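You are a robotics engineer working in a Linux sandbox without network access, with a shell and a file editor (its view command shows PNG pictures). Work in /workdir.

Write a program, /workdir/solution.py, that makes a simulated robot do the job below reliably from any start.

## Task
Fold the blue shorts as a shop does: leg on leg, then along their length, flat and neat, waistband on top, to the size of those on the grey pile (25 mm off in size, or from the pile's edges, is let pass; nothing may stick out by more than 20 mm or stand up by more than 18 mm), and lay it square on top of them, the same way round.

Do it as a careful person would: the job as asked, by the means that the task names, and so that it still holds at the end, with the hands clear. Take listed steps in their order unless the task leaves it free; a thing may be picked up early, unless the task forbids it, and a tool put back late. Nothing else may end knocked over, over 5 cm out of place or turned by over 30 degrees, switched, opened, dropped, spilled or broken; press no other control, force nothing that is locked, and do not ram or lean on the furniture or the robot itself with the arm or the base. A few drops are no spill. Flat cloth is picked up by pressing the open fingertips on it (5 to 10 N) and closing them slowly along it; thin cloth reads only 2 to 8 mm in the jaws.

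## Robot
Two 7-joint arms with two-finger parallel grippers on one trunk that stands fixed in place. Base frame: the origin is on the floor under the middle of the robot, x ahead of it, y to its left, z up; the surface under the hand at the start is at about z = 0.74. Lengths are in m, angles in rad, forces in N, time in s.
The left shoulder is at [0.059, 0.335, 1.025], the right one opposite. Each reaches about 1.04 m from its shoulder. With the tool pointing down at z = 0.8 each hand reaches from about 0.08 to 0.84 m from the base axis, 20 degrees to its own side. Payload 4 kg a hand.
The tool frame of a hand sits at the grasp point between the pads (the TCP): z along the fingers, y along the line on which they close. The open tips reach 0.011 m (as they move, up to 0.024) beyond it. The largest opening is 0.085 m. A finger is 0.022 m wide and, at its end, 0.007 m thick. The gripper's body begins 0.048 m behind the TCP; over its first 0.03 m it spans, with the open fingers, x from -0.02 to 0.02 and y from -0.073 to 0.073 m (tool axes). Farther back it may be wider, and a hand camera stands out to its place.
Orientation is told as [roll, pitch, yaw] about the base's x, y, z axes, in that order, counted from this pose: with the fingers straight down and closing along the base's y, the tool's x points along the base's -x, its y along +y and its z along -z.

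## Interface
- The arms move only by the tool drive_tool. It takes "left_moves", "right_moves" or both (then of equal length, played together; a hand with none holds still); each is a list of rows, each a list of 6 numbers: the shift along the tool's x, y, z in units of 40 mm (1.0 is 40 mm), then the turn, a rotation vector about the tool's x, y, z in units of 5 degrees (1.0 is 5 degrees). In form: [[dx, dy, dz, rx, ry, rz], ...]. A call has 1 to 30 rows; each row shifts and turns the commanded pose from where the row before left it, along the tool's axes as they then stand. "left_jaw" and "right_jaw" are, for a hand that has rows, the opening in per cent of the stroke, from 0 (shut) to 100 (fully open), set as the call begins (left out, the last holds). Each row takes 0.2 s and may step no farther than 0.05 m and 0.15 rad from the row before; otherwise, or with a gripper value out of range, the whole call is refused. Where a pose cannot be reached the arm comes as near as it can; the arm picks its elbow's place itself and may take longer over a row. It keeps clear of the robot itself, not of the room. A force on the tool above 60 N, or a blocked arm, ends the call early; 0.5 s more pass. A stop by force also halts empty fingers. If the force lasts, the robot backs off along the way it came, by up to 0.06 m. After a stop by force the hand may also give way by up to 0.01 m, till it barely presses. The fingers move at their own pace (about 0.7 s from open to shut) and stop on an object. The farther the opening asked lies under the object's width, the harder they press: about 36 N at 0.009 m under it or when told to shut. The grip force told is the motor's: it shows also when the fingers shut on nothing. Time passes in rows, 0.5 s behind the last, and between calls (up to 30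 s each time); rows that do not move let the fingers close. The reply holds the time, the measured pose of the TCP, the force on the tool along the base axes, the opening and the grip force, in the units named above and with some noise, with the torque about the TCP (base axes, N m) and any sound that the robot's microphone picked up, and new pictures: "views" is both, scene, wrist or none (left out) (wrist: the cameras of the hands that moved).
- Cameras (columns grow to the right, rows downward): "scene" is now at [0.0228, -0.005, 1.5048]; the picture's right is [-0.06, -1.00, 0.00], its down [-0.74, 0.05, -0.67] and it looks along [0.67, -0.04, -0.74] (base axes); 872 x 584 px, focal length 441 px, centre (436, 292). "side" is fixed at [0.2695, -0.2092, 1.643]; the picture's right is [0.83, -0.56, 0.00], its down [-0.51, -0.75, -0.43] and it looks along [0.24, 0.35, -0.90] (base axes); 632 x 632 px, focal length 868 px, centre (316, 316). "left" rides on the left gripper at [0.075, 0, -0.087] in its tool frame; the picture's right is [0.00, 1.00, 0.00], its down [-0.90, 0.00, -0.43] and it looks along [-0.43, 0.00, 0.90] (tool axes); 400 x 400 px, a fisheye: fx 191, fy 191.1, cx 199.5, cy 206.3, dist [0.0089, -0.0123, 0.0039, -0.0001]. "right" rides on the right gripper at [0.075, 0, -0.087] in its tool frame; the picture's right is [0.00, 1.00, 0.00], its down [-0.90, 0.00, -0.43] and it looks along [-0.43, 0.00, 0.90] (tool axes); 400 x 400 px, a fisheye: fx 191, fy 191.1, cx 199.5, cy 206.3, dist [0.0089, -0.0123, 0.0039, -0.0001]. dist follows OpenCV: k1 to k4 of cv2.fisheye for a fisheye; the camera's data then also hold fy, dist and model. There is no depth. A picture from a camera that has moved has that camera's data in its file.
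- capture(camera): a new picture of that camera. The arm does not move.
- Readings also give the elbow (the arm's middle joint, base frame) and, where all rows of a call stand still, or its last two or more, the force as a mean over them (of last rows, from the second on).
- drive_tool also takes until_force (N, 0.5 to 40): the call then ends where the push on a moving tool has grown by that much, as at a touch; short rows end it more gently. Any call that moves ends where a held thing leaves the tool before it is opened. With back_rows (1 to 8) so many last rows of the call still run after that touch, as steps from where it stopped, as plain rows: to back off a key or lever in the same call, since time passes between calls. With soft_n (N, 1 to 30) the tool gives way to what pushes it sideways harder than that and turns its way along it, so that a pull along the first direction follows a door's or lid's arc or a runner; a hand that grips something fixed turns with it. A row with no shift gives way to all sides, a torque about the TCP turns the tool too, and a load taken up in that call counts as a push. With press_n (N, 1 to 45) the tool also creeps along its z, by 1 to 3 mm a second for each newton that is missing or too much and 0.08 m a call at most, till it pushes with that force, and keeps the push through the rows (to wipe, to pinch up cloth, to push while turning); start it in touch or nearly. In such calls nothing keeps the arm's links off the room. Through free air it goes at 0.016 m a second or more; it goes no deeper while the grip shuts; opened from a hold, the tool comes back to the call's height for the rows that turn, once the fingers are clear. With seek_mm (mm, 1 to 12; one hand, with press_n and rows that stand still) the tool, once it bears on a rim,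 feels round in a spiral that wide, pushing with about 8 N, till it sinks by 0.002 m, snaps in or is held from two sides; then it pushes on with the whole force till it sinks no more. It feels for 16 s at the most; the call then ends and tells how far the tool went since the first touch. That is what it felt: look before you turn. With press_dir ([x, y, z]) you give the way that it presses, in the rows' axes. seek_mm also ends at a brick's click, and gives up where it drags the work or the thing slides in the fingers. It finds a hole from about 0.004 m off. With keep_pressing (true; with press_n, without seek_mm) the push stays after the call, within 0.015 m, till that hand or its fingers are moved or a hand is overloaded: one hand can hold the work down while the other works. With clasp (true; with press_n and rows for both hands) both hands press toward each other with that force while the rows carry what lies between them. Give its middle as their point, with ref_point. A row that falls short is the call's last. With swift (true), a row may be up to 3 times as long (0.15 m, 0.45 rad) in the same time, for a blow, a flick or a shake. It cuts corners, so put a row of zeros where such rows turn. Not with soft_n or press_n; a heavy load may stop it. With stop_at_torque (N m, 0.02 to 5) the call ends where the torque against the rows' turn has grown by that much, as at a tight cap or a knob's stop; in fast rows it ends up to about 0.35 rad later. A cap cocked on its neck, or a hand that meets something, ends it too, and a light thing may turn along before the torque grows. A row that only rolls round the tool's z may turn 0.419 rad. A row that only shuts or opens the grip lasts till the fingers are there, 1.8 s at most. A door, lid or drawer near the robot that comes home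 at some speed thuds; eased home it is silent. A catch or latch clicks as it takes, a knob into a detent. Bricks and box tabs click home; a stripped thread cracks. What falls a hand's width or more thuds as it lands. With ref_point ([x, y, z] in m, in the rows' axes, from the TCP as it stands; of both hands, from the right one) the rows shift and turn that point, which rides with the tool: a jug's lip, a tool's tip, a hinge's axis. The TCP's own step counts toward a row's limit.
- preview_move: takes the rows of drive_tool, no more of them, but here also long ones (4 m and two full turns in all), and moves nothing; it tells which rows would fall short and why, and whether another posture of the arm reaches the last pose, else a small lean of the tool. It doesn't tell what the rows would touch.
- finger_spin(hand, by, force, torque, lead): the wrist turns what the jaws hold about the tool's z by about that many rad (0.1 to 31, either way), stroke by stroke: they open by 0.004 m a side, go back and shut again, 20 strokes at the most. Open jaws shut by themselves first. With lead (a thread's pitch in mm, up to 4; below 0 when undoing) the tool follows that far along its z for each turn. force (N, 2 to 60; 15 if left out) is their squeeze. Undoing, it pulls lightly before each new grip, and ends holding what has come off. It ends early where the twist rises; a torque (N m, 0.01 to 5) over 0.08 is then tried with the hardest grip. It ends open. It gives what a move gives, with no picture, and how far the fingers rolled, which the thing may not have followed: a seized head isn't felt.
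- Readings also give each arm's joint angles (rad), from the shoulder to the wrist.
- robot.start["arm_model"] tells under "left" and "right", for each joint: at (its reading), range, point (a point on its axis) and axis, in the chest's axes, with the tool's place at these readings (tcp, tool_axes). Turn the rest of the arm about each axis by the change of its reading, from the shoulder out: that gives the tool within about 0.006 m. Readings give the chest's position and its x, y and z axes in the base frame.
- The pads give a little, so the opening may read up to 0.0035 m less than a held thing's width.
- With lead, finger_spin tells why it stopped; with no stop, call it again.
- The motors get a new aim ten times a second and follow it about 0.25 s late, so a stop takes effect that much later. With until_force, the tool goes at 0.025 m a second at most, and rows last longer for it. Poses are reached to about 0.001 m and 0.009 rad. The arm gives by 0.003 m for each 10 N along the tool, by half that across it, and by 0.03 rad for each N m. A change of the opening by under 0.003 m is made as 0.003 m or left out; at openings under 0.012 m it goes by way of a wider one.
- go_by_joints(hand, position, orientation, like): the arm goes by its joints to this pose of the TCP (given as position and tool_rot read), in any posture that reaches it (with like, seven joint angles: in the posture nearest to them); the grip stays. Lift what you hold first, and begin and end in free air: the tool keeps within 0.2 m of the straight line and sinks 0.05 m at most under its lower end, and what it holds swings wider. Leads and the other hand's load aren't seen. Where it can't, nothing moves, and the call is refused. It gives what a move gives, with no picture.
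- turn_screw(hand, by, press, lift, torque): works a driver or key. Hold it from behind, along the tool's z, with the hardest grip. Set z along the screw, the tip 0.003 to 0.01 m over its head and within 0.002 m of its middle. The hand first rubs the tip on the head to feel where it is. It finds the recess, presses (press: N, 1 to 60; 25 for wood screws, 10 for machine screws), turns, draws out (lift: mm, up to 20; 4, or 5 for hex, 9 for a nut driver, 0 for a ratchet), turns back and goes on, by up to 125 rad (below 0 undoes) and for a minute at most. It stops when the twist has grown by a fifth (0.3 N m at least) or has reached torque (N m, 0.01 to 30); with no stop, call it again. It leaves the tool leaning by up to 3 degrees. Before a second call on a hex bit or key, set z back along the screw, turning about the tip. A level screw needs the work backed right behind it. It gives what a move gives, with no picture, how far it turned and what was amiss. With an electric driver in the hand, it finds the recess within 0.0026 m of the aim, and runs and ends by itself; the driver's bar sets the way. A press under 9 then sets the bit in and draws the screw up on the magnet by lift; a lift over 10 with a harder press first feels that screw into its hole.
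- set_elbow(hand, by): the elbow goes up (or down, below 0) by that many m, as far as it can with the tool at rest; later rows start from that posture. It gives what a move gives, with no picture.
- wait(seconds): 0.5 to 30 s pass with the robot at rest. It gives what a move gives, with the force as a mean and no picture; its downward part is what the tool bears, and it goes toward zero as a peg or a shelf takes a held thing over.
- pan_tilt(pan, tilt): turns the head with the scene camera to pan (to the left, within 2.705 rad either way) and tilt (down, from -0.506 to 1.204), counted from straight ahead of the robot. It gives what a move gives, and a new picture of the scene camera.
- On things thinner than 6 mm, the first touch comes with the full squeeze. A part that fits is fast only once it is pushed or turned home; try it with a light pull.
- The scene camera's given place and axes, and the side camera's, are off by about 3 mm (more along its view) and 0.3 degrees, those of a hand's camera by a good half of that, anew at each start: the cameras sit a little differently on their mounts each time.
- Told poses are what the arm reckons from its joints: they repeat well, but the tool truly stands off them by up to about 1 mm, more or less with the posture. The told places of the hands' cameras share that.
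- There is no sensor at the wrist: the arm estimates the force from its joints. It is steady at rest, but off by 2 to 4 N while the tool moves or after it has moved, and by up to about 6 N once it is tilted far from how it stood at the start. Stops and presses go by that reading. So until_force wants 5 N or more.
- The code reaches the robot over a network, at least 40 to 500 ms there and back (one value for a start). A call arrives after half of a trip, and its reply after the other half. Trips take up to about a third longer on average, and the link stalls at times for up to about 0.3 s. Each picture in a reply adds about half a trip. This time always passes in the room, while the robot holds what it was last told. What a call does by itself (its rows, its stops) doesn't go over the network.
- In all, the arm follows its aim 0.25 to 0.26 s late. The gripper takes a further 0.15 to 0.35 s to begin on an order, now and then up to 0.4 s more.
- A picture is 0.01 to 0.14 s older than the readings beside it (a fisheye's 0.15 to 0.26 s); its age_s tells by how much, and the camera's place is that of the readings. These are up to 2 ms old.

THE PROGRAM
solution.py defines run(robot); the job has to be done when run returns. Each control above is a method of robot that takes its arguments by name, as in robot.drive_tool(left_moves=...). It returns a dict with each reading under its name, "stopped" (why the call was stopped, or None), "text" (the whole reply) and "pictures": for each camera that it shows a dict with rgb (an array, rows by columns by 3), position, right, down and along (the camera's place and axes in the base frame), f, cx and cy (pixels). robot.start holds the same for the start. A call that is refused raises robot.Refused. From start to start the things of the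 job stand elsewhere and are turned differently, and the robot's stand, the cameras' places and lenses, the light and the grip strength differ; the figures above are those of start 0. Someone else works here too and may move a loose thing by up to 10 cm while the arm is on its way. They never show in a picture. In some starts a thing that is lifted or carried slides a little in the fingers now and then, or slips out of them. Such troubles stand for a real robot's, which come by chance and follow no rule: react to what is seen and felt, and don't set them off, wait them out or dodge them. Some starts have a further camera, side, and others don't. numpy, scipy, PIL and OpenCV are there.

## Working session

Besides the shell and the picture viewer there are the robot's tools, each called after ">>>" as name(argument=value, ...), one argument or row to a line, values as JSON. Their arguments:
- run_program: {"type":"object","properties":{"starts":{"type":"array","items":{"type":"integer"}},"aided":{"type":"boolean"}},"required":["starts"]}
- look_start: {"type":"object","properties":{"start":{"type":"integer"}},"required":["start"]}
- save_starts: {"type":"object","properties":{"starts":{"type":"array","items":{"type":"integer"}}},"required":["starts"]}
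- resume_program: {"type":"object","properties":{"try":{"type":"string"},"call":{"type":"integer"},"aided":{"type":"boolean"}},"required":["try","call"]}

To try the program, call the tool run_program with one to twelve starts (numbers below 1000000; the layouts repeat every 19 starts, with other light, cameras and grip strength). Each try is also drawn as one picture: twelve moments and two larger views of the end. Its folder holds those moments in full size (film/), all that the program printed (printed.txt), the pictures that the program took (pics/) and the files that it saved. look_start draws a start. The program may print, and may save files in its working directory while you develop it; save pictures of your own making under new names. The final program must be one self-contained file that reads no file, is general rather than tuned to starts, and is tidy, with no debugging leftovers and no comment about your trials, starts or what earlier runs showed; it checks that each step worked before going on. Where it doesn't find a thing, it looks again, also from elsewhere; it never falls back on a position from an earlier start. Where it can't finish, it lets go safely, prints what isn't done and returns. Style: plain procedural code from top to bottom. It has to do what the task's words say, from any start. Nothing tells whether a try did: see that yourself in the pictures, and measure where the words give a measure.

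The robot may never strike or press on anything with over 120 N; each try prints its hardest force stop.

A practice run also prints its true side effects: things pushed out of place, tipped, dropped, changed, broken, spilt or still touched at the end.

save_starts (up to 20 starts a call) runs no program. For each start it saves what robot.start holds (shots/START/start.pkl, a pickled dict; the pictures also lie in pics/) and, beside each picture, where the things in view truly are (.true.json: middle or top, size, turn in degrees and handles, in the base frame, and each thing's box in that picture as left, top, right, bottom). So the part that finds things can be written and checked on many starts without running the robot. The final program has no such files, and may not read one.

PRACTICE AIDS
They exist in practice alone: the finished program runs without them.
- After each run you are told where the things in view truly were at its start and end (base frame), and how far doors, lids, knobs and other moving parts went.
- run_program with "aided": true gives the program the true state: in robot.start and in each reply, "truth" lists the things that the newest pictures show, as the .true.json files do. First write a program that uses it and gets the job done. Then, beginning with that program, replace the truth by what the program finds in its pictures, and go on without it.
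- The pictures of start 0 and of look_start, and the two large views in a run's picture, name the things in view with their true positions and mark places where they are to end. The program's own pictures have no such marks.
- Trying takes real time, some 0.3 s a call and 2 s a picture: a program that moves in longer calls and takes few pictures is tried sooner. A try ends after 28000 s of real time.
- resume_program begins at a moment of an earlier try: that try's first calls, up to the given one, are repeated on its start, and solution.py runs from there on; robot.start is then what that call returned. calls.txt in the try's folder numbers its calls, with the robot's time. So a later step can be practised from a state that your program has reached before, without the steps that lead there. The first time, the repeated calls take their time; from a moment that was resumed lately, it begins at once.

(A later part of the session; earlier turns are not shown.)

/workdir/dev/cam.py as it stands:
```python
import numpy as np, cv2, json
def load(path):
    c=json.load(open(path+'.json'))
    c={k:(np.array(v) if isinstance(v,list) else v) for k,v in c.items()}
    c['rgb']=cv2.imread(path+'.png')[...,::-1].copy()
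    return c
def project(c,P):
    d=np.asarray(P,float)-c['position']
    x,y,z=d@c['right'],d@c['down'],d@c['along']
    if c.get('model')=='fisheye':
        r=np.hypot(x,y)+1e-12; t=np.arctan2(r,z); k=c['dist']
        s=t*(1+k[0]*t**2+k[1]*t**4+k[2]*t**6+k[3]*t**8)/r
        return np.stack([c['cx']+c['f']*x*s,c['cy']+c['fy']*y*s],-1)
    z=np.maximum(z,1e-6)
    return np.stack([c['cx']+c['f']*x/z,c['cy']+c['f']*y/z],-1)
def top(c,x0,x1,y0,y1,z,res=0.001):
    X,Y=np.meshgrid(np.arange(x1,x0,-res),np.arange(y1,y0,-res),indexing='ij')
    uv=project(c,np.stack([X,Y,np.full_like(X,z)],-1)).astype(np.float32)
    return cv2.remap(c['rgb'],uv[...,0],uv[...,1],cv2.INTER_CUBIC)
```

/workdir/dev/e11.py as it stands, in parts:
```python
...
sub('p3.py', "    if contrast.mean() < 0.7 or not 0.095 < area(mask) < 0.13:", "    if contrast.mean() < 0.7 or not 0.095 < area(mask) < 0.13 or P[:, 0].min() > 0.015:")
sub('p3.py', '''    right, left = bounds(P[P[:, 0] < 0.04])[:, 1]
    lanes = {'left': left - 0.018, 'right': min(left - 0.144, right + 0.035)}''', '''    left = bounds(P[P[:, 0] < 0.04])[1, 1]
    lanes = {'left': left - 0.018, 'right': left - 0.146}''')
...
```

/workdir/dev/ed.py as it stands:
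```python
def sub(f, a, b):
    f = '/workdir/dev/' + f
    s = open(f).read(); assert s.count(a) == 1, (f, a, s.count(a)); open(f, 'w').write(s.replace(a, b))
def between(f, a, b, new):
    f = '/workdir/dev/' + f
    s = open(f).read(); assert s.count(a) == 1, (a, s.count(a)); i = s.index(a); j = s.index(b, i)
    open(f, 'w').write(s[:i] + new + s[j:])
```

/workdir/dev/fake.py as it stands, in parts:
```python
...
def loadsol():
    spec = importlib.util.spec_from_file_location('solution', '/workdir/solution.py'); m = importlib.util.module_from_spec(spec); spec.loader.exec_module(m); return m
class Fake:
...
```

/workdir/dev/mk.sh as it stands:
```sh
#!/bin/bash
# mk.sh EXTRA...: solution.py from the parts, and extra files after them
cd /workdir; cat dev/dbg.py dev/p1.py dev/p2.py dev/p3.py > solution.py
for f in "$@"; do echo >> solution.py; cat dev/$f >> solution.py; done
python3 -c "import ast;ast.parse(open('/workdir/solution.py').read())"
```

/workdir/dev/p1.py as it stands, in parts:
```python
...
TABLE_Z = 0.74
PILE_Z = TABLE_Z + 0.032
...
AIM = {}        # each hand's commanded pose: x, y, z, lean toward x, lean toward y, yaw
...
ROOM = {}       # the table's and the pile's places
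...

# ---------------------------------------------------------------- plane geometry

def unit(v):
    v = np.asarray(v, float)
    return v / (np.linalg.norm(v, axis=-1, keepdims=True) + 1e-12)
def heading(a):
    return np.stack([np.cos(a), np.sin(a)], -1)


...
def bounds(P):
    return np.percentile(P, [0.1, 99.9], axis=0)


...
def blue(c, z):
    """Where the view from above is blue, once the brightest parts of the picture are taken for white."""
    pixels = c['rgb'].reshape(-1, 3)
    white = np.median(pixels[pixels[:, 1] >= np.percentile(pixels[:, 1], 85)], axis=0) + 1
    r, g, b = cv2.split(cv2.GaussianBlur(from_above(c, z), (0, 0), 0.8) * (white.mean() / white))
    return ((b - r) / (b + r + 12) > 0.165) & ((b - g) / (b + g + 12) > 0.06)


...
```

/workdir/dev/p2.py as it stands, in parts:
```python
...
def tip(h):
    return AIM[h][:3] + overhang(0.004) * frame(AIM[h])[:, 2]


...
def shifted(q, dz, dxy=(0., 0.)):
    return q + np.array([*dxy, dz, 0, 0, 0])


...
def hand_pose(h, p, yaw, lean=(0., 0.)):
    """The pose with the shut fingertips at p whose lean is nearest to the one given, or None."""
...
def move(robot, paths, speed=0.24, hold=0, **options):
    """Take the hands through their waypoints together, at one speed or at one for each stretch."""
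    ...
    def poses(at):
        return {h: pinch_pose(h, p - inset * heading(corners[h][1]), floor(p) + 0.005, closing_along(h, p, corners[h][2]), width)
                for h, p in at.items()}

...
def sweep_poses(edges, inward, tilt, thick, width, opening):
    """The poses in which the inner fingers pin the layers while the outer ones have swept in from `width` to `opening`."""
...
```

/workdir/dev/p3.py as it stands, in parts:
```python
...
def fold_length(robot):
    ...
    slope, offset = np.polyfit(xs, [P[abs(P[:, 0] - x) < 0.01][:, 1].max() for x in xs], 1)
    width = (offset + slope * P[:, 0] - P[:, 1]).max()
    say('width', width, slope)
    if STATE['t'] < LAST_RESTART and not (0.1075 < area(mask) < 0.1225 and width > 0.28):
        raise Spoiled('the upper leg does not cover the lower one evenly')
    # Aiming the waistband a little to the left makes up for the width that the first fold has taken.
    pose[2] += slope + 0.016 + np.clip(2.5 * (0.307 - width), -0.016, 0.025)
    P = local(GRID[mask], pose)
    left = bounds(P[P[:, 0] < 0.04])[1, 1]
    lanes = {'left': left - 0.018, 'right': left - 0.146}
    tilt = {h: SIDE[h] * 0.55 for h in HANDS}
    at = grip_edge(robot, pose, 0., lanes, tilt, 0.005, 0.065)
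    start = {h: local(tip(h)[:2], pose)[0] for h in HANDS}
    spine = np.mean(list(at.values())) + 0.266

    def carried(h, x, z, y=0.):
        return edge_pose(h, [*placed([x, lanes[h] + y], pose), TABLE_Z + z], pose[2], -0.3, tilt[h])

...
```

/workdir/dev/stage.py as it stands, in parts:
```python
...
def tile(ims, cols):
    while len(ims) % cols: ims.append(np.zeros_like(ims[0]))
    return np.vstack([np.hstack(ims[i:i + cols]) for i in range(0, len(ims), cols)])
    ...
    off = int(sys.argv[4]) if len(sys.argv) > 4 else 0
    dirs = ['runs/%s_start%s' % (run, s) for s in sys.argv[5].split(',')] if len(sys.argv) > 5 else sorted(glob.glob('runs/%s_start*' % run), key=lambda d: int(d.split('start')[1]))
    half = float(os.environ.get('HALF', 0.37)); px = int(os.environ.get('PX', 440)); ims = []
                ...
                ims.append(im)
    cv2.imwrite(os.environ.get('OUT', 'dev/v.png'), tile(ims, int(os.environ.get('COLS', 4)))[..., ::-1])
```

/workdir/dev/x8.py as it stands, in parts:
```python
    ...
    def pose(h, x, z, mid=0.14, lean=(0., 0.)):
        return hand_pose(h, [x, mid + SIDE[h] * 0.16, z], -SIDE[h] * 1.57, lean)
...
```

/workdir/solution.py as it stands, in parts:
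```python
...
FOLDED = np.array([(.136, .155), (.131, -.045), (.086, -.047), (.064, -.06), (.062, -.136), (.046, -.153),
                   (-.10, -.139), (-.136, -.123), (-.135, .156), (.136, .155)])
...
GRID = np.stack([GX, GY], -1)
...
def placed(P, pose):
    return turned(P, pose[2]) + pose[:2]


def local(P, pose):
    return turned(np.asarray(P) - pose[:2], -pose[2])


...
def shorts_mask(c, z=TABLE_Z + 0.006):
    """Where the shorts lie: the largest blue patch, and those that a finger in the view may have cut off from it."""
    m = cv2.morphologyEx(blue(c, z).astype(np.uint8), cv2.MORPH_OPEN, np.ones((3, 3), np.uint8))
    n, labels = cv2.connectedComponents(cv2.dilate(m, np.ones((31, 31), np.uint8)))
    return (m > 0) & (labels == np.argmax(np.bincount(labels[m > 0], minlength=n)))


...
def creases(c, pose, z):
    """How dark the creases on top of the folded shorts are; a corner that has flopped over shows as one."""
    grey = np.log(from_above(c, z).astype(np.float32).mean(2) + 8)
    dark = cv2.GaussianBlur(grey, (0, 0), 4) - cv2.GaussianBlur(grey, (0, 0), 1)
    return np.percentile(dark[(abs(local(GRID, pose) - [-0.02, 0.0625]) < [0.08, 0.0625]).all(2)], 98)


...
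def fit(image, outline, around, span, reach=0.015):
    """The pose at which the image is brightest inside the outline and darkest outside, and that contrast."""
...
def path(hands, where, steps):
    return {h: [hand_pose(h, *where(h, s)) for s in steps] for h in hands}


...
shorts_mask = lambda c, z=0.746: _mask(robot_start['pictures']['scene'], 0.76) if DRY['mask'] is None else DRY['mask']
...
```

```bash
cd /workdir; grep -B4 -A1 'arm was blocked' runs/036_start165/log.txt | cut -c1-330 | head -12; echo "creases = lambda *a: 0." >> dev/dry0.py; dev/mk.sh dry0.py; cd dev; python3 t_dry.py 2>&1 | grep -vE 'hem|drawn|PUSH|GOAL|BACK' | cut -c1-200 | sort | uniq -c | sort -k2 -n | head -60
```

```text
[100|221.5|1481] edge 0.0 {'left': np.float64(0.0006997581792652158), 'right': np.float64(-0.025182906173428974)} {'left': np.float64(-0.015426588385136851), 'right': np.float64(-0.14800209876410464)}
[100|221.5|1481] drawn 0.011 0.06 0.931
[101|227.6|1644]   drive 25   ('l', [0.858, 0.19, 0.791, 0.346, -0.541, -1.611], [-0.6, -0.9, -1.1], 0.008, [-0.2, -1.0, 1.6]) ('r', [0.887, 0.034, 0.789, 0.587, 0.629, 1.836], [1.2, -0.6, -1.8], 0.0104, [0.0, -1.4, 1.3])
[102|229.0|1727]   drive 1 left_ja=41 right_j=41  ('l', [0.858, 0.19, 0.791, 0.346, -0.541, -1.611], [-0.3, -0.8, -1.0], 0.0347, [-0.2, -1.0, 1.6]) ('r', [0.887, 0.034, 0.789, 0.587, 0.629, 1.836], [0.7, -3.5, -0.3], 0.0355, [0.0, -1.4, 1.3])
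[103|231.7|1843]   drive 7  stopped in row 7 (right hand): the arm was blocked; the commanded pose is now the measured one ('l', [0.892, 0.215, 0.868, 0.495, -0.558, -1.604], [0.5, -1.4, 0.5], 0.0347, [-0.3, -1.0, 1.6]) ('r', [0.911, 0.013, 0.836, 0.642, 0.652, 1.829], [-0.3, -4.3, -1.0], 0.0355, [0.0, -1.3, 1.4])
[103|231.7|1843] LOST fold_length Lost('stopped in row 7 (right hand): the arm was blocked; the commanded pose is now the measured one')
[105|234.5|1866]   drive 1 left_ja=47 right_j=47  ('l', [0.892, 0.215, 0.868, 0.495, -0.558, -1.604], [0.3, -1.4, 0.3], 0.04, [-0.3, -1.0, 1.6]) ('r', [0.911, 0.013, 0.836, 0.642, 0.652, 1.829], [0.0, -4.0, 0.2], 0.0403, [0.0, -1.3, 1.4])
      1        CLOSE 0.130 {'l': [0.9, 0.15, 0.87], 'r': [0.9, -0.04, 0.87]} ('Lcam0', 'Rcam0', [0.48, -0.43, -0.76], [0.55, 0.45, -0.71])
      1        CLOSE 0.132 {'l': [0.82, -0.12, 0.78], 'r': [0.39, -0.01, 0.78]} ('Lupper7', 'Rfore11', [0.29, 0.05, -0.96], [0.16, 0.2, -0.97])
      1     [5|  6.3|   0] LOST make_room Hopeless('both hands do not reach enough of the table')
      1     [9| 10.5|   0] END
      1 0 t=175 calls 88
      1 Not done, from the step 'make_room' on: both hands do not reach enough of the table.
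      1 The step 'make_room' did not work: both hands do not reach enough of the table.
     18 The shorts lie folded on the pile.
      1 1 t=178 calls 88
      1 2 t=10 calls 9
      1 3 t=207 calls 99
      1 4 t=176 calls 88
      1 5 t=198 calls 98
      1 6 t=177 calls 88
      1 7 t=176 calls 88
      1 8 t=176 calls 88
      1 9 t=212 calls 103
      1 10 t=208 calls 98
      1 11 t=203 calls 98
      1 12 t=206 calls 98
      1 13 t=216 calls 103
      1 14 t=180 calls 88
      1 15 t=177 calls 88
      1 16 t=202 calls 98
      1 17 t=213 calls 103
      1 18 t=177 calls 88
```

```bash
cd /workdir/dev; cat > e12.py <<'E'
from ed import *
sub('p3.py', '''    left = bounds(P[P[:, 0] < 0.04])[1, 1]
    lanes = {'left': left - 0.018, 'right': left - 0.146}''', '''    right, left = bounds(P[P[:, 0] < 0.04])[:, 1]
    lanes = {'left': left - 0.018, 'right': min(left - 0.144, right + 0.037)}''')
E
python3 e12.py
cat > head.txt <<'E'
"""Fold the blue shorts and lay them on the grey pile.

The heap is hung up and laid down by its corners till the shorts lie flat with their waistband toward the robot.
Two hands then lay leg on leg and the waistband over the legs, lift the packet by its fold, lay it on the pile and pat it flat.
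Each step is checked in a picture; a step that failed is repeated, and a spoiled fold is shaken out and made afresh.
A pile that is in the way or out of reach is slid aside meanwhile, and slid back at the end.
"""
E
cat > final.py <<'E'
"""solution.py from the parts, without the lines that only log"""
import re
s = ''.join(open('/workdir/dev/' + f).read() for f in ('head.txt', 'p1.py', 'p2.py', 'p3.py'))
s = re.sub(r'(?m)^ *(say|log_reply|log_drive)\(.*\n', '', s)
s = re.sub(r'\n+# -------', '\n\n\n# -------', s)
open('/workdir/solution.py', 'w').write(s.rstrip() + '\n')
compile(s, 'solution.py', 'exec')
E
python3 final.py; cd ..; wc solution.py; grep -nE 'say|log_|\bV\b|truth|open\(' solution.py; python3 -m pyflakes solution.py 2>&1 | head; awk 'length>135{print FILENAME":"NR": "length": "$0}' solution.py
```

```text
 1130  7380 52608 solution.py
python3.13: No module named pyflakes
solution.py:231: 140:     n, labels = cv2.connectedComponents(cv2.morphologyEx(plain.astype(np.uint8), cv2.MORPH_OPEN, np.ones((7, 7), np.uint8)), connectivity=4)
solution.py:252: 149:     seen = (abs(U[..., 0] - ROOM['near'] - 0.37) < 0.36) & (abs(U[..., 1] - ROOM['left'] + 0.75) < 0.73) & (rgb.max(2) > 0) & ~blue(c, PILE_Z - 0.01)
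solution.py:561: 153:     move(robot, {h: [shifted(q, 0.015), shifted(q, 0.002)] for h, q in sweep_poses(edges, inward, tilt, thick, width, width).items()}, speed=[0.2, 0.08])
solution.py:634: 142:         return [*(ends[h] + travel * (1 - s) * heading(trail)), bottom + (high - bottom) * (1 - s) ** 1.35], yaw1[h] + (yaws[h] - yaw1[h]) * s
solution.py:649: 141:         down = path(hands, lambda h, s: (*sinking(h, s), lean[h] * (1 - s ** 0.8)), (0.18, 0.3, 0.42, 0.54, 0.65, 0.75, 0.83, 0.9, 0.96, 1.))
solution.py:666: 140:             move(robot, {h: [hand_pose(h, [*(tip(h)[:2] + end) / 2, tip(h)[2]], AIM[h][5]), hand_pose(h, [*end, TABLE_Z + 0.07], AIM[h][5])]
solution.py:786: 149:     ROOM['middle'] = min(max(ROOM['edge'] + 0.36, 0.09 + 0.8 * (ROOM['waist'] - 0.385)), max(ROOM['left'] - 0.32, (ROOM['edge'] + ROOM['left']) / 2))
solution.py:869: 140:     """Whether this leg lies at full width, with no corner tucked under. The left one is picked up by its corner, and must be the neater."""
```

```bash
cd /workdir/dev; cat > e13.py <<'E'
from ed import *
sub('p1.py', '''    n, labels = cv2.connectedComponents(cv2.morphologyEx(plain.astype(np.uint8), cv2.MORPH_OPEN, np.ones((7, 7), np.uint8)), connectivity=4)
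''', '''    plain = cv2.morphologyEx(plain.astype(np.uint8), cv2.MORPH_OPEN, np.ones((7, 7), np.uint8))
    n, labels = cv2.connectedComponents(plain, connectivity=4)
''')
sub('p1.py', ''' < 0.73) & (rgb.max(2) > 0) & ~blue(c, PILE_Z - 0.01)
''', ''' < 0.73)
    seen &= (rgb.max(2) > 0) & ~blue(c, PILE_Z - 0.01)
''')
sub('p2.py', '''    move(robot, {h: [shifted(q, 0.015), shifted(q, 0.002)] for h, q in sweep_poses(edges, inward, tilt, thick, width, width).items()}, speed=[0.2, 0.08])
''', '''    poses = sweep_poses(edges, inward, tilt, thick, width, width)
    move(robot, {h: [shifted(q, 0.015), shifted(q, 0.002)] for h, q in poses.items()}, speed=[0.2, 0.08])
''')
sub('p2.py', '''        return [*(ends[h] + travel * (1 - s) * heading(trail)), bottom + (high - bottom) * (1 - s) ** 1.35], yaw1[h] + (yaws[h] - yaw1[h]) * s
''', '''        z = bottom + (high - bottom) * (1 - s) ** 1.35
        return [*(ends[h] + travel * (1 - s) * heading(trail)), z], yaw1[h] + (yaws[h] - yaw1[h]) * s
''')
sub('p2.py', '''lean[h] * (1 - s ** 0.8)), (0.18,''', '''lean[h] * (1 - s ** 0.8)),
                    (0.18,''')
sub('p2.py', '''            move(robot, {h: [hand_pose(h, [*(tip(h)[:2] + end) / 2, tip(h)[2]], AIM[h][5]), hand_pose(h, [*end, TABLE_Z + 0.07], AIM[h][5])]
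''', '''            move(robot, {h: [hand_pose(h, p, AIM[h][5]) for p in ([*(tip(h)[:2] + end) / 2, tip(h)[2]], [*end, TABLE_Z + 0.07])]
''')
sub('p3.py', '''    ROOM['middle'] = min(max(ROOM['edge'] + 0.36, 0.09 + 0.8 * (ROOM['waist'] - 0.385)), max(ROOM['left'] - 0.32, (ROOM['edge'] + ROOM['left']) / 2))
''', '''    wanted = max(ROOM['edge'] + 0.36, 0.09 + 0.8 * (ROOM['waist'] - 0.385))
    ROOM['middle'] = min(wanted, max(ROOM['left'] - 0.32, (ROOM['edge'] + ROOM['left']) / 2))
''')
sub('p3.py', '''no corner tucked under. The left one is picked up by its corner, and must be the neater."""''', '''no corner tucked under.
    The left one is picked up by its corner, and must be the neater."""''')
E
python3 e13.py; cd ..; dev/mk.sh dry0.py; (cd dev; python3 t_dry.py 0 3 9 10 2>&1 | grep -E 't=|CRASH|LOST|Error|shorts'); python3 dev/final.py
cat > dev/lint.py <<'E'
import ast, builtins, symtable
src=open('/workdir/solution.py').read(); t=ast.parse(src)
top=symtable.symtable(src,'s','exec'); G={s.get_name() for s in top.get_symbols() if s.is_assigned() or s.is_imported() or s.is_namespace()}
used=set()
def walk(st):
    for s in st.get_symbols():
        if s.is_global() and s.is_referenced():
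            used.add(s.get_name())
            if s.get_name() not in G and not hasattr(builtins,s.get_name()): print('undefined',st.get_name(),s.get_name())
    for c in st.get_children(): walk(c)
walk(top)
used|={s.get_name() for s in top.get_symbols() if s.is_referenced()}
print('unused globals',G-used)
for f in ast.walk(t):
    if isinstance(f,ast.FunctionDef):
        st={n.id for n in ast.walk(f) if isinstance(n,ast.Name) and isinstance(n.ctx,ast.Store)}|{a.arg for a in f.args.args}
        ld={n.id for n in ast.walk(f) if isinstance(n,ast.Name) and isinstance(n.ctx,ast.Load)}
        if st-ld-{'_'}: print('unused',f.name,st-ld-{'_'})
E
python3 dev/lint.py; awk 'length>135' solution.py | wc -l
```

```text
The shorts lie folded on the pile.
The shorts lie folded on the pile.
0 t=175 calls 88
3 t=207 calls 99
9 t=212 calls 103
10 t=207 calls 98
unused globals {'run'}
0
```

```bash
cd /workdir; cp solution.py /tmp/final.py; (cat dev/dbg.py /tmp/final.py dev/dry0.py; echo "_r2 = run
def run(robot):
    say('GOAL'); STATE['n'] = 0; _r2(robot); STATE['n'] = 0; import sys; sys.stdout.flush()") > solution.py; (cd dev; python3 t_dry.py 2 3 13 18 2>&1 | grep -E 't=|CRASH|LOST|Error|shorts|Not'); python3 dev/final.py; cmp solution.py /tmp/final.py; head -45 solution.py; tail -90 solution.py
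```

```text
Not done, from the step 'make_room' on: both hands do not reach enough of the table.
The shorts lie folded on the pile.
The shorts lie folded on the pile.
The shorts lie folded on the pile.
2 t=10 calls 0
3 t=207 calls 0
13 t=216 calls 0
18 t=177 calls 0
"""Fold the blue shorts and lay them on the grey pile.

The heap is hung up and laid down by its corners till the shorts lie flat with their waistband toward the robot.
Two hands then lay leg on leg and the waistband over the legs, lift the packet by its fold, lay it on the pile and pat it flat.
Each step is checked in a picture; a step that failed is repeated, and a spoiled fold is shaken out and made afresh.
A pile that is in the way or out of reach is slid aside meanwhile, and slid back at the end.
"""
import cv2
import numpy as np
from scipy.ndimage import map_coordinates
from scipy.optimize import minimize
from scipy.spatial.transform import Rotation as Rot

HANDS = ('left', 'right')
SIDE = {'left': 1., 'right': -1.}
SHOULDER = {'left': np.array([0.059, 0.335, 1.025]), 'right': np.array([0.059, -0.335, 1.025])}
HEAD = np.array([0.02, 0., 1.5])
DOWN = np.diag([1., -1., -1.])
TABLE_Z = 0.74
PILE_Z = TABLE_Z + 0.032
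HANG = 0.27     # the height over the pile at which the folded shorts are carried
FOLD_TILT = {'left': 0.6, 'right': -0.15}
LAST_RESTART = 1000     # after this time the work is not begun afresh
TIME_LIMIT = 1400

# Outlines run clockwise. The shorts' frame: origin in the middle of the waistband, legs along +x.
MIRROR = np.array([1, -1])
SEAM = np.array([(0, .178), (.04, .18), (.10, .212), (.18, .245), (.27, .272), (.455, .305)])
INSEAM = np.array([(.455, .045), (.31, .027), (.282, .016), (.27, 0)])
HIPS = np.vstack([SEAM[4::-1] * MIRROR, SEAM[:5]])
HALF = np.vstack([[(0, 0)], INSEAM[::-1] * MIRROR, SEAM[::-1] * MIRROR, [(0, 0)]])
# Folded shorts about their middle: waistband at +x, the fold across the legs at -x, the seat at +y.
FOLDED = np.array([(.136, .155), (.131, -.045), (.086, -.047), (.064, -.06), (.062, -.136), (.046, -.153),
                   (-.10, -.139), (-.136, -.123), (-.135, .156), (.136, .155)])
SIZE = np.array([0.278, 0.315])

# Pictures are mapped onto this grid, a view from straight above.
CELL = 0.002
GX, GY = np.meshgrid(np.arange(1.3, 0.0, -CELL), np.arange(1.0, -1.1, -CELL), indexing='ij')
GRID = np.stack([GX, GY], -1)

STATE = {}      # the newest readings
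AIM = {}        # each hand's commanded pose: x, y, z, lean toward x, lean toward y, yaw
HELD = set()    # the hands that hold cloth
ROOM = {}       # the table's and the pile's places
    bring_pile_near(robot)
    pile = ROOM['pile']
    right, left = bounds(P[P[:, 0] < spine + 0.035])[:, 1]
    lanes = {'left': left - 0.04, 'right': right + 0.038}
    first = next((x for x in (0.19, 0.18, 0.17) if can_lay(pile, x, lanes)), 0.16)
    at = grip_edge(robot, pose, spine, lanes, FOLD_TILT, 0.012, 0.06)
    start = {h: tip(h)[:2] for h in HANDS}
    last = {h: spine + local(start[h], pose)[0] - at[h] - 0.005 for h in HANDS}

    def rising(h, s):
        p = [*(start[h] + 0.1 * s ** 1.5 * heading(pose[2])), TABLE_Z + (PILE_Z + HANG - TABLE_Z) * s]
        return edge_pose(h, p, pose[2], 0.45 * (1 - s), FOLD_TILT[h])

    def carrying(h, s):
        a, b = start[h] + 0.1 * heading(pose[2]), placed([first, lanes[h]], pile)
        return edge_pose(h, [*(a + (b - a) * s), PILE_Z + HANG], pose[2] + wrap(pile[2] - pose[2]) * s, 0., FOLD_TILT[h])

    steps = np.linspace(0.1, 1, 10)
    move(robot, {h: [rising(h, s) for s in steps] for h in HANDS}, speed=[0.1] + [0.2] * 9)
    move(robot, {h: [carrying(h, s) for s in steps] for h in HANDS}, speed=[0.15] + [0.24] * 8 + [0.12], hold=2)
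    move(robot, {h: [laying(h, pile, lanes[h], first, last[h], s) for s in steps] for h in HANDS}, speed=[0.18] * 9 + [0.1])
    let_go(robot, HANDS, 0.03, brush={h: pile[2] + np.pi for h in HANDS})


def inspect(robot):
    """Check the size, the place and the outline of the shorts on the pile. Gives their mask and their pose."""
    mask, pose, contrast = top_view(robot)
    if area(mask) < 0.055:
        raise Spoiled('the shorts do not cover the pile')
    low, high = bounds(local(GRID[mask], ROOM['pile']))
    off = np.array([low + SIZE / 2, high - SIZE / 2])
    if contrast < 0.8 or abs(pose[2] - ROOM['pile'][2]) > 0.11 or abs(off).max() > 0.021 or abs(high - low - SIZE).max() > 0.023:
        raise Spoiled('the shorts do not lie square on the pile')
    return mask, pose


def pat_down(robot):
    """Pat the folds, the waistband and the corners that were pinched flat."""
    mask, pose = inspect(robot)
    P = local(GRID[mask], pose)
    (spine, _), (band, seat) = bounds(P)
    end = bounds(P[P[:, 0] > min(band, 0.135) - 0.04])[0, 1]

    def behind_band(y, gap):
        return P[abs(P[:, 1] - y) < 0.015][:, 0].max(initial=0.1) - gap, y

    pat(robot, extreme(P, -0.9) + [(-0.012, 0.012), (-0.012, 0.04), (-0.04, 0.02)], pose)
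    pat(robot, [(spine + 0.018, y) for y in np.linspace(-0.09, seat - 0.025, 6)], pose)
    pat(robot, [(x, seat - 0.02) for x in np.linspace(spine + 0.06, band - 0.065, 4)], pose)
    pat(robot, [behind_band(y, 0.025) for y in np.linspace(seat - 0.02, end + 0.065, 5)], pose)
    corner = np.array([behind_band(end + 0.03, 0.)[0], end])
    pat(robot, corner + [(-0.012, 0.038), (-0.04, 0.038), (-0.04, 0.01), (-0.012, 0.01)], pose)


# ---------------------------------------------------------------- the whole job

def attempt(step, robot):
    """Run a step; gives what went wrong in it, or None. A picture that lacks the part sought ends in a ValueError or an IndexError."""
    try:
        step(robot)
    except (Lost, robot.Refused, ValueError, IndexError) as why:
        print(f"The step '{step.__name__}' did not work: {why}.")
        return why
    return None


def run(robot):
    for store in (STATE, AIM, HELD, ROOM):
        store.clear()
    COUNT.update(draws=0, lays=0)
    note(robot.start)
    folding = [fold_legs, fold_length, lay_on_pile, pat_down, inspect]
    steps = [survey, make_room, spread, *folding, put_pile_back, park]
    done = failures = restarts = 0
    while done < len(steps):
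        why = attempt(steps[done], robot)
        if why is None:
            done, failures = done + 1, 0
            continue
        attempt(put_down, robot)
        failures += 1
        if failures < 4 and not isinstance(why, (Spoiled, Hopeless)):
            continue
        if isinstance(why, Hopeless) or steps[done] not in folding or restarts > 7 or STATE['t'] > LAST_RESTART:
            attempt(put_pile_back, robot)
            attempt(park, robot)
            print(f"Not done, from the step '{steps[done].__name__}' on: {why}.")
            return
        done, failures, restarts = steps.index(make_room), 0, restarts + 1
    print('The shorts lie folded on the pile.')
```

>>> run_program(
  starts=[1009,1007,1010,1013,1015,1016,1020,1024,1019,1021,1008,1011],
)

```text
start 1009: the program ran to its end; ended at 96 s after 57 calls; force stops 0; side effects: none; picture: runs/039_start1009/film.png
truly, at the start (base frame, m): blue shorts middle [0.489, -0.59, 0.769], its own corners (two of the hem, then the upper outer ends) [[0.515, -0.498, 0.748], [0.405, -0.538, 0.741], [0.502, -0.665, 0.742], [0.563, -0.524, 0.745]], the middle of its top edge [0.6, -0.624, 0.742], 20% lying open
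truly, at the end (base frame, m): blue shorts middle [0.489, -0.59, 0.769], its own corners (two of the hem, then the upper outer ends) [[0.515, -0.498, 0.748], [0.405, -0.538, 0.741], [0.502, -0.665, 0.742], [0.563, -0.524, 0.745]], the middle of its top edge [0.6, -0.624, 0.742], 20% lying open
The step 'survey' did not work: the grey pile was not found.
The step 'survey' did not work: the grey pile was not found.
The step 'survey' did not work: the grey pile was not found.
The step 'survey' did not work: the grey pile was not found.
Not done, from the step 'survey' on: the grey pile was not found.

start 1007: the program ran to its end; ended at 504 s after 198 calls; force stops 0; side effects: none; picture: runs/039_start1007/film.png
truly, at the start (base frame, m): blue shorts middle [0.492, -0.053, 0.769], its own corners (two of the hem, then the upper outer ends) [[0.429, 0.019, 0.748], [0.402, -0.095, 0.741], [0.562, -0.084, 0.742], [0.478, 0.045, 0.745]], the middle of its top edge [0.581, 0.02, 0.742], 20% lying open; folded grey shorts middle [0.49, -0.463, 0.764], turned -97.0 degrees; folded grey shorts middle [0.483, -0.467, 0.748], turned -100.0 degrees
truly, at the end (base frame, m): blue shorts middle [0.489, -0.442, 0.781], its own corners (two of the hem, then the upper outer ends) [[0.532, -0.602, 0.773], [0.52, -0.626, 0.779], [0.635, -0.506, 0.791], [0.61, -0.494, 0.795]], the middle of its top edge [0.65, -0.326, 0.789], 32% lying open; folded grey shorts middle [0.49, -0.463, 0.764], turned -97.0 degrees; folded grey shorts middle [0.483, -0.467, 0.748], turned -100.0 degrees
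The step 'lay_on_pile' did not work: the shorts are not folded neatly.
The shorts lie folded on the pile.

start 1010: the program ran to its end; ended at 305 s after 128 calls; force stops 0; side effects: none; picture: runs/039_start1010/film.png
truly, at the start (base frame, m): blue shorts middle [0.528, -0.225, 0.769], its own corners (two of the hem, then the upper outer ends) [[0.457, -0.162, 0.748], [0.444, -0.278, 0.741], [0.602, -0.248, 0.742], [0.502, -0.13, 0.745]], the middle of its top edge [0.608, -0.142, 0.742], 20% lying open; folded grey shorts middle [0.586, -0.747, 0.764], turned -105.0 degrees; folded grey shorts middle [0.584, -0.747, 0.748], turned -107.0 degrees
truly, at the end (base frame, m): blue shorts middle [0.584, -0.73, 0.781], its own corners (two of the hem, then the upper outer ends) [[0.606, -0.908, 0.789], [0.617, -0.886, 0.776], [0.699, -0.793, 0.797], [0.716, -0.81, 0.781]], the middle of its top edge [0.745, -0.647, 0.791], 31% lying open; folded grey shorts middle [0.583, -0.75, 0.764], turned -105.0 degrees; folded grey shorts middle [0.586, -0.745, 0.748], turned -106.0 degrees
The shorts lie folded on the pile.

start 1013: the program ran to its end; ended at 607 s after 249 calls; force stops 0; side effects: none; picture: runs/039_start1013/film.png
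truly, at the start (base frame, m): blue shorts middle [0.411, -0.197, 0.769], its own corners (two of the hem, then the upper outer ends) [[0.36, -0.117, 0.748], [0.316, -0.226, 0.741], [0.476, -0.239, 0.742], [0.412, -0.098, 0.745]], the middle of its top edge [0.51, -0.139, 0.742], 20% lying open; folded grey shorts middle [0.504, -0.535, 0.764], turned -70.0 degrees; folded grey shorts middle [0.496, -0.536, 0.748], turned -73.0 degrees
truly, at the end (base frame, m): blue shorts middle [0.488, -0.512, 0.781], its own corners (two of the hem, then the upper outer ends) [[0.617, -0.668, 0.783], [0.588, -0.64, 0.774], [0.632, -0.482, 0.788], [0.647, -0.495, 0.777]], the middle of its top edge [0.557, -0.339, 0.784], 32% lying open; folded grey shorts middle [0.504, -0.535, 0.764], turned -70.0 degrees; folded grey shorts middle [0.496, -0.536, 0.748], turned -73.0 degrees
The step 'lay_on_pile' did not work: the shorts are not folded neatly.
The shorts lie folded on the pile.

start 1015: the program ran to its end; ended at 310 s after 103 calls; force stops 0; side effects: none; picture: runs/039_start1015/film.png
truly, at the start (base frame, m): blue shorts middle [0.532, 0.148, 0.769], its own corners (two of the hem, then the upper outer ends) [[0.48, 0.227, 0.748], [0.437, 0.118, 0.741], [0.597, 0.107, 0.742], [0.531, 0.246, 0.745]], the middle of its top edge [0.63, 0.208, 0.742], 20% lying open
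truly, at the end (base frame, m): blue shorts middle [0.556, -0.387, 0.782], its own corners (two of the hem, then the upper outer ends) [[0.602, -0.533, 0.79], [0.603, -0.566, 0.773], [0.668, -0.441, 0.798], [0.7, -0.447, 0.774]], the middle of its top edge [0.702, -0.291, 0.792], 29% lying open; folded grey shorts middle [0.564, -0.405, 0.764], turned -100.0 degrees; folded grey shorts middle [0.559, -0.407, 0.748], turned -103.0 degrees
The shorts lie folded on the pile.

start 1016: the program ran to its end; ended at 281 s after 114 calls; force stops 0; side effects: none; picture: runs/039_start1016/film.png
truly, at the start (base frame, m): blue shorts middle [0.575, 0.184, 0.769], its own corners (two of the hem, then the upper outer ends) [[0.542, 0.274, 0.748], [0.476, 0.177, 0.741], [0.629, 0.13, 0.742], [0.597, 0.281, 0.745]], the middle of its top edge [0.684, 0.22, 0.742], 20% lying open; folded grey shorts middle [0.588, -0.185, 0.764], turned -79.0 degrees; folded grey shorts middle [0.585, -0.191, 0.748], turned -82.0 degrees
truly, at the end (base frame, m): blue shorts middle [0.576, -0.158, 0.781], its own corners (two of the hem, then the upper outer ends) [[0.672, -0.341, 0.779], [0.685, -0.301, 0.779], [0.709, -0.187, 0.792], [0.734, -0.17, 0.787]], the middle of its top edge [0.678, -0.009, 0.794], 32% lying open
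The shorts lie folded on the pile.

start 1020: the program ran to its end; ended at 329 s after 129 calls; force stops 0; side effects: none; picture: runs/039_start1020/film.png
truly, at the start (base frame, m): blue shorts middle [0.589, 0.291, 0.769], its own corners (two of the hem, then the upper outer ends) [[0.551, 0.378, 0.748], [0.491, 0.278, 0.741], [0.646, 0.24, 0.742], [0.605, 0.389, 0.745]], the middle of its top edge [0.696, 0.334, 0.742], 20% lying open; folded grey shorts middle [0.643, -0.095, 0.764], turned -84.0 degrees
truly, at the end (base frame, m): blue shorts middle [0.638, -0.055, 0.781], its own corners (two of the hem, then the upper outer ends) [[0.719, -0.218, 0.782], [0.734, -0.212, 0.777], [0.771, -0.092, 0.786], [0.793, -0.072, 0.78]], the middle of its top edge [0.745, 0.081, 0.787], 31% lying open
The shorts lie folded on the pile.

start 1024: the program ran to its end; ended at 321 s after 131 calls; force stops 0; side effects: none; picture: runs/039_start1024/film.png
truly, at the start (base frame, m): blue shorts middle [0.494, 0.295, 0.769], its own corners (two of the hem, then the upper outer ends) [[0.444, 0.376, 0.748], [0.398, 0.268, 0.741], [0.558, 0.252, 0.742], [0.497, 0.394, 0.745]], the middle of its top edge [0.594, 0.351, 0.742], 20% lying open; folded grey shorts middle [0.475, -0.107, 0.764], turned -112.0 degrees; folded grey shorts middle [0.477, -0.103, 0.748], turned -115.0 degrees
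truly, at the end (base frame, m): blue shorts middle [0.495, -0.073, 0.782], its own corners (two of the hem, then the upper outer ends) [[0.464, -0.252, 0.784], [0.494, -0.243, 0.774], [0.594, -0.163, 0.789], [0.614, -0.173, 0.785]], the middle of its top edge [0.667, -0.009, 0.794], 32% lying open
The shorts lie folded on the pile.

start 1019: the program ran to its end; ended at 317 s after 120 calls; force stops 0; side effects: none; picture: runs/039_start1019/film.png
truly, at the start (base frame, m): blue shorts middle [0.649, -0.239, 0.769], its own corners (two of the hem, then the upper outer ends) [[0.574, -0.181, 0.748], [0.569, -0.298, 0.741], [0.724, -0.257, 0.742], [0.617, -0.146, 0.745]], the middle of its top edge [0.723, -0.151, 0.742], 20% lying open
truly, at the end (base frame, m): blue shorts middle [0.64, -0.594, 0.781], its own corners (two of the hem, then the upper outer ends) [[0.643, -0.766, 0.791], [0.668, -0.75, 0.776], [0.752, -0.665, 0.794], [0.767, -0.681, 0.773]], the middle of its top edge [0.801, -0.519, 0.788], 31% lying open; folded grey shorts middle [0.632, -0.614, 0.764], turned -107.0 degrees; folded grey shorts middle [0.632, -0.61, 0.748], turned -108.0 degrees
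The shorts lie folded on the pile.

start 1021: the program ran to its end; ended at 298 s after 121 calls; force stops 0; side effects: none; picture: runs/039_start1021/film.png
truly, at the start (base frame, m): blue shorts middle [0.608, -0.139, 0.769], its own corners (two of the hem, then the upper outer ends) [[0.55, -0.063, 0.748], [0.516, -0.176, 0.741], [0.676, -0.174, 0.742], [0.6, -0.04, 0.745]], the middle of its top edge [0.702, -0.071, 0.742], 20% lying open; folded grey shorts middle [0.689, -0.47, 0.764], turned -66.0 degrees; folded grey shorts middle [0.677, -0.468, 0.748], turned -68.0 degrees
truly, at the end (base frame, m): blue shorts middle [0.673, -0.46, 0.782], its own corners (two of the hem, then the upper outer ends) [[0.806, -0.578, 0.771], [0.789, -0.572, 0.785], [0.823, -0.425, 0.784], [0.789, -0.442, 0.8]], the middle of its top edge [0.742, -0.29, 0.799], 30% lying open; folded grey shorts middle [0.689, -0.47, 0.764], turned -66.0 degrees
The step 'fold_length' did not work: the fingers did not catch all layers.
The shorts lie folded on the pile.

start 1008: the program ran to its end; ended at 332 s after 148 calls; force stops 0; side effects: none; picture: runs/039_start1008/film.png
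truly, at the start (base frame, m): blue shorts middle [0.49, -0.052, 0.769], its own corners (two of the hem, then the upper outer ends) [[0.419, 0.011, 0.748], [0.407, -0.106, 0.741], [0.564, -0.074, 0.742], [0.463, 0.043, 0.745]], the middle of its top edge [0.569, 0.032, 0.742], 20% lying open; folded grey shorts middle [0.601, -0.548, 0.764], turned -71.0 degrees
truly, at the end (base frame, m): blue shorts middle [0.597, -0.53, 0.781], its own corners (two of the hem, then the upper outer ends) [[0.715, -0.674, 0.788], [0.715, -0.66, 0.769], [0.732, -0.528, 0.797], [0.749, -0.518, 0.784]], the middle of its top edge [0.673, -0.367, 0.793], 30% lying open; folded grey shorts middle [0.6, -0.548, 0.764], turned -71.0 degrees; folded grey shorts middle [0.593, -0.55, 0.748], turned -73.0 degrees
The shorts lie folded on the pile.

start 1011: the program ran to its end; ended at 325 s after 140 calls; force stops 0; side effects: none; picture: runs/039_start1011/film.png
truly, at the start (base frame, m): blue shorts middle [0.48, -0.085, 0.769], its own corners (two of the hem, then the upper outer ends) [[0.454, 0.006, 0.748], [0.381, -0.085, 0.741], [0.53, -0.144, 0.742], [0.509, 0.009, 0.745]], the middle of its top edge [0.592, -0.058, 0.742], 20% lying open; folded grey shorts middle [0.409, -0.483, 0.764], turned -91.0 degrees; folded grey shorts middle [0.401, -0.494, 0.748], turned -94.0 degrees
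truly, at the end (base frame, m): blue shorts middle [0.4, -0.461, 0.781], its own corners (two of the hem, then the upper outer ends) [[0.48, -0.621, 0.775], [0.465, -0.627, 0.782], [0.553, -0.51, 0.786], [0.523, -0.498, 0.793]], the middle of its top edge [0.533, -0.336, 0.791], 31% lying open; folded grey shorts middle [0.409, -0.483, 0.764], turned -91.0 degrees; folded grey shorts middle [0.401, -0.494, 0.748], turned -94.0 degrees
The shorts lie folded on the pile.
```

```bash
cd /workdir; cp solution.py dev/final_039.py; cat > dev/judge.py <<'E'
"""judge.py RUN: the last close view of each try, with the true pile's outline"""
import sys,glob,re,os; sys.path.insert(0,'/workdir/dev')
import numpy as np, cv2
from stage import tile
from cam import load, project
import importlib.util
spec=importlib.util.spec_from_file_location('m','/workdir/dev/final_039.py'); m=importlib.util.module_from_spec(spec); spec.loader.exec_module(m)
piles = {0:(.49,-.463,-97),1:(.601,-.548,-71),2:(.115,-.87,-135),3:(.586,-.747,-105),4:(.409,-.483,-91),5:(.597,-.554,-82),6:(.504,-.535,-70),7:(.455,-.498,-98),8:(.564,-.405,-100),9:(.588,-.185,-79),10:(.711,-.601,-96),11:(.648,-.611,-98),12:(.638,-.619,-107),13:(.643,-.095,-84),14:(.689,-.47,-66),15:(.646,-.5,-66),16:(.646,-.542,-101),17:(.475,-.107,-112),18:(.618,-.442,-90)}
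ims=[]
for d in sorted(glob.glob('runs/%s_start*'%sys.argv[1])):
    s=int(d.split('start')[1]); fs=sorted(glob.glob(d+'/pics/*_right.png'))
    if len(fs)<3: continue
    c=load(fs[-1][:-4]); x,y,a=piles[s%19]; pile=np.array([x,y,np.radians(a+90)])
    z=0.786; mask=m.shorts_mask(c,z); pose,con=m.fit(mask,m.FOLDED,pile[2],25)
    low,high=m.bounds(m.local(m.GRID[mask],pile))
    print(s,'layout',s%19,'size',np.round((high-low)*1000),'low',np.round((low+m.SIZE/2)*1000),'high',np.round((high-m.SIZE/2)*1000),'turn %.1f fill %.2f crease %.3f'%(np.degrees(pose[2]-pile[2]),con.mean(),m.creases(c,pose,z)))
    X,Y=np.meshgrid(np.arange(0.2,-0.2,-0.00085),np.arange(0.2,-0.2,-0.00085),indexing='ij')
    uv=project(c,np.dstack([m.placed(np.stack([X,Y],-1),pile),np.full_like(X,z)])).astype(np.float32)
    v=cv2.remap(c['rgb'],uv[...,0],uv[...,1],cv2.INTER_CUBIC).astype(float)
    v=np.ascontiguousarray(np.clip(v*165/np.median(v[200:300,150:250,2]),0,255).astype(np.uint8))
    cv2.polylines(v,[np.round((0.2-m.FOLDED[:,::-1])/0.00085).astype(np.int32)],True,(255,120,0),1)
    cv2.putText(v,'%d (layout %d)'%(s,s%19),(4,18),0,0.6,(255,0,0),2); ims.append(v)
cv2.imwrite('dev/v.png',tile(ims,4)[...,::-1])
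E
python3 dev/judge.py 039
```

```text
1007 layout 0 size [273. 308.] low [18.  7.] high [13. -1.] turn -1.7 fill 0.93 crease 0.017
1008 layout 1 size [270. 294.] low [22. 13.] high [14. -8.] turn -0.1 fill 0.89 crease 0.019
1010 layout 3 size [266. 309.] low [17. -7.] high [  6. -13.] turn 0.4 fill 0.93 crease 0.028
1011 layout 4 size [268. 296.] low [14. 14.] high [ 3. -5.] turn 0.7 fill 0.91 crease 0.015
1013 layout 6 size [264. 320.] low [14.  3.] high [0. 8.] turn 1.1 fill 0.87 crease 0.028
1015 layout 8 size [264. 295.] low [ 9. 12.] high [-5. -7.] turn 0.6 fill 0.86 crease 0.023
1016 layout 9 size [271. 316.] low [8. 1.] high [1. 2.] turn -1.0 fill 0.89 crease 0.022
1019 layout 12 size [264. 306.] low [10.  7.] high [-4. -2.] turn 0.2 fill 0.93 crease 0.026
1020 layout 13 size [273. 304.] low [15. 27.] high [10. 17.] turn 0.0 fill 0.88 crease 0.020
1021 layout 14 size [281. 298.] low [9. 5.] high [ 11. -12.] turn -2.7 fill 0.88 crease 0.016
1024 layout 17 size [283. 325.] low [18. 14.] high [22. 24.] turn -3.7 fill 0.92 crease 0.022
```

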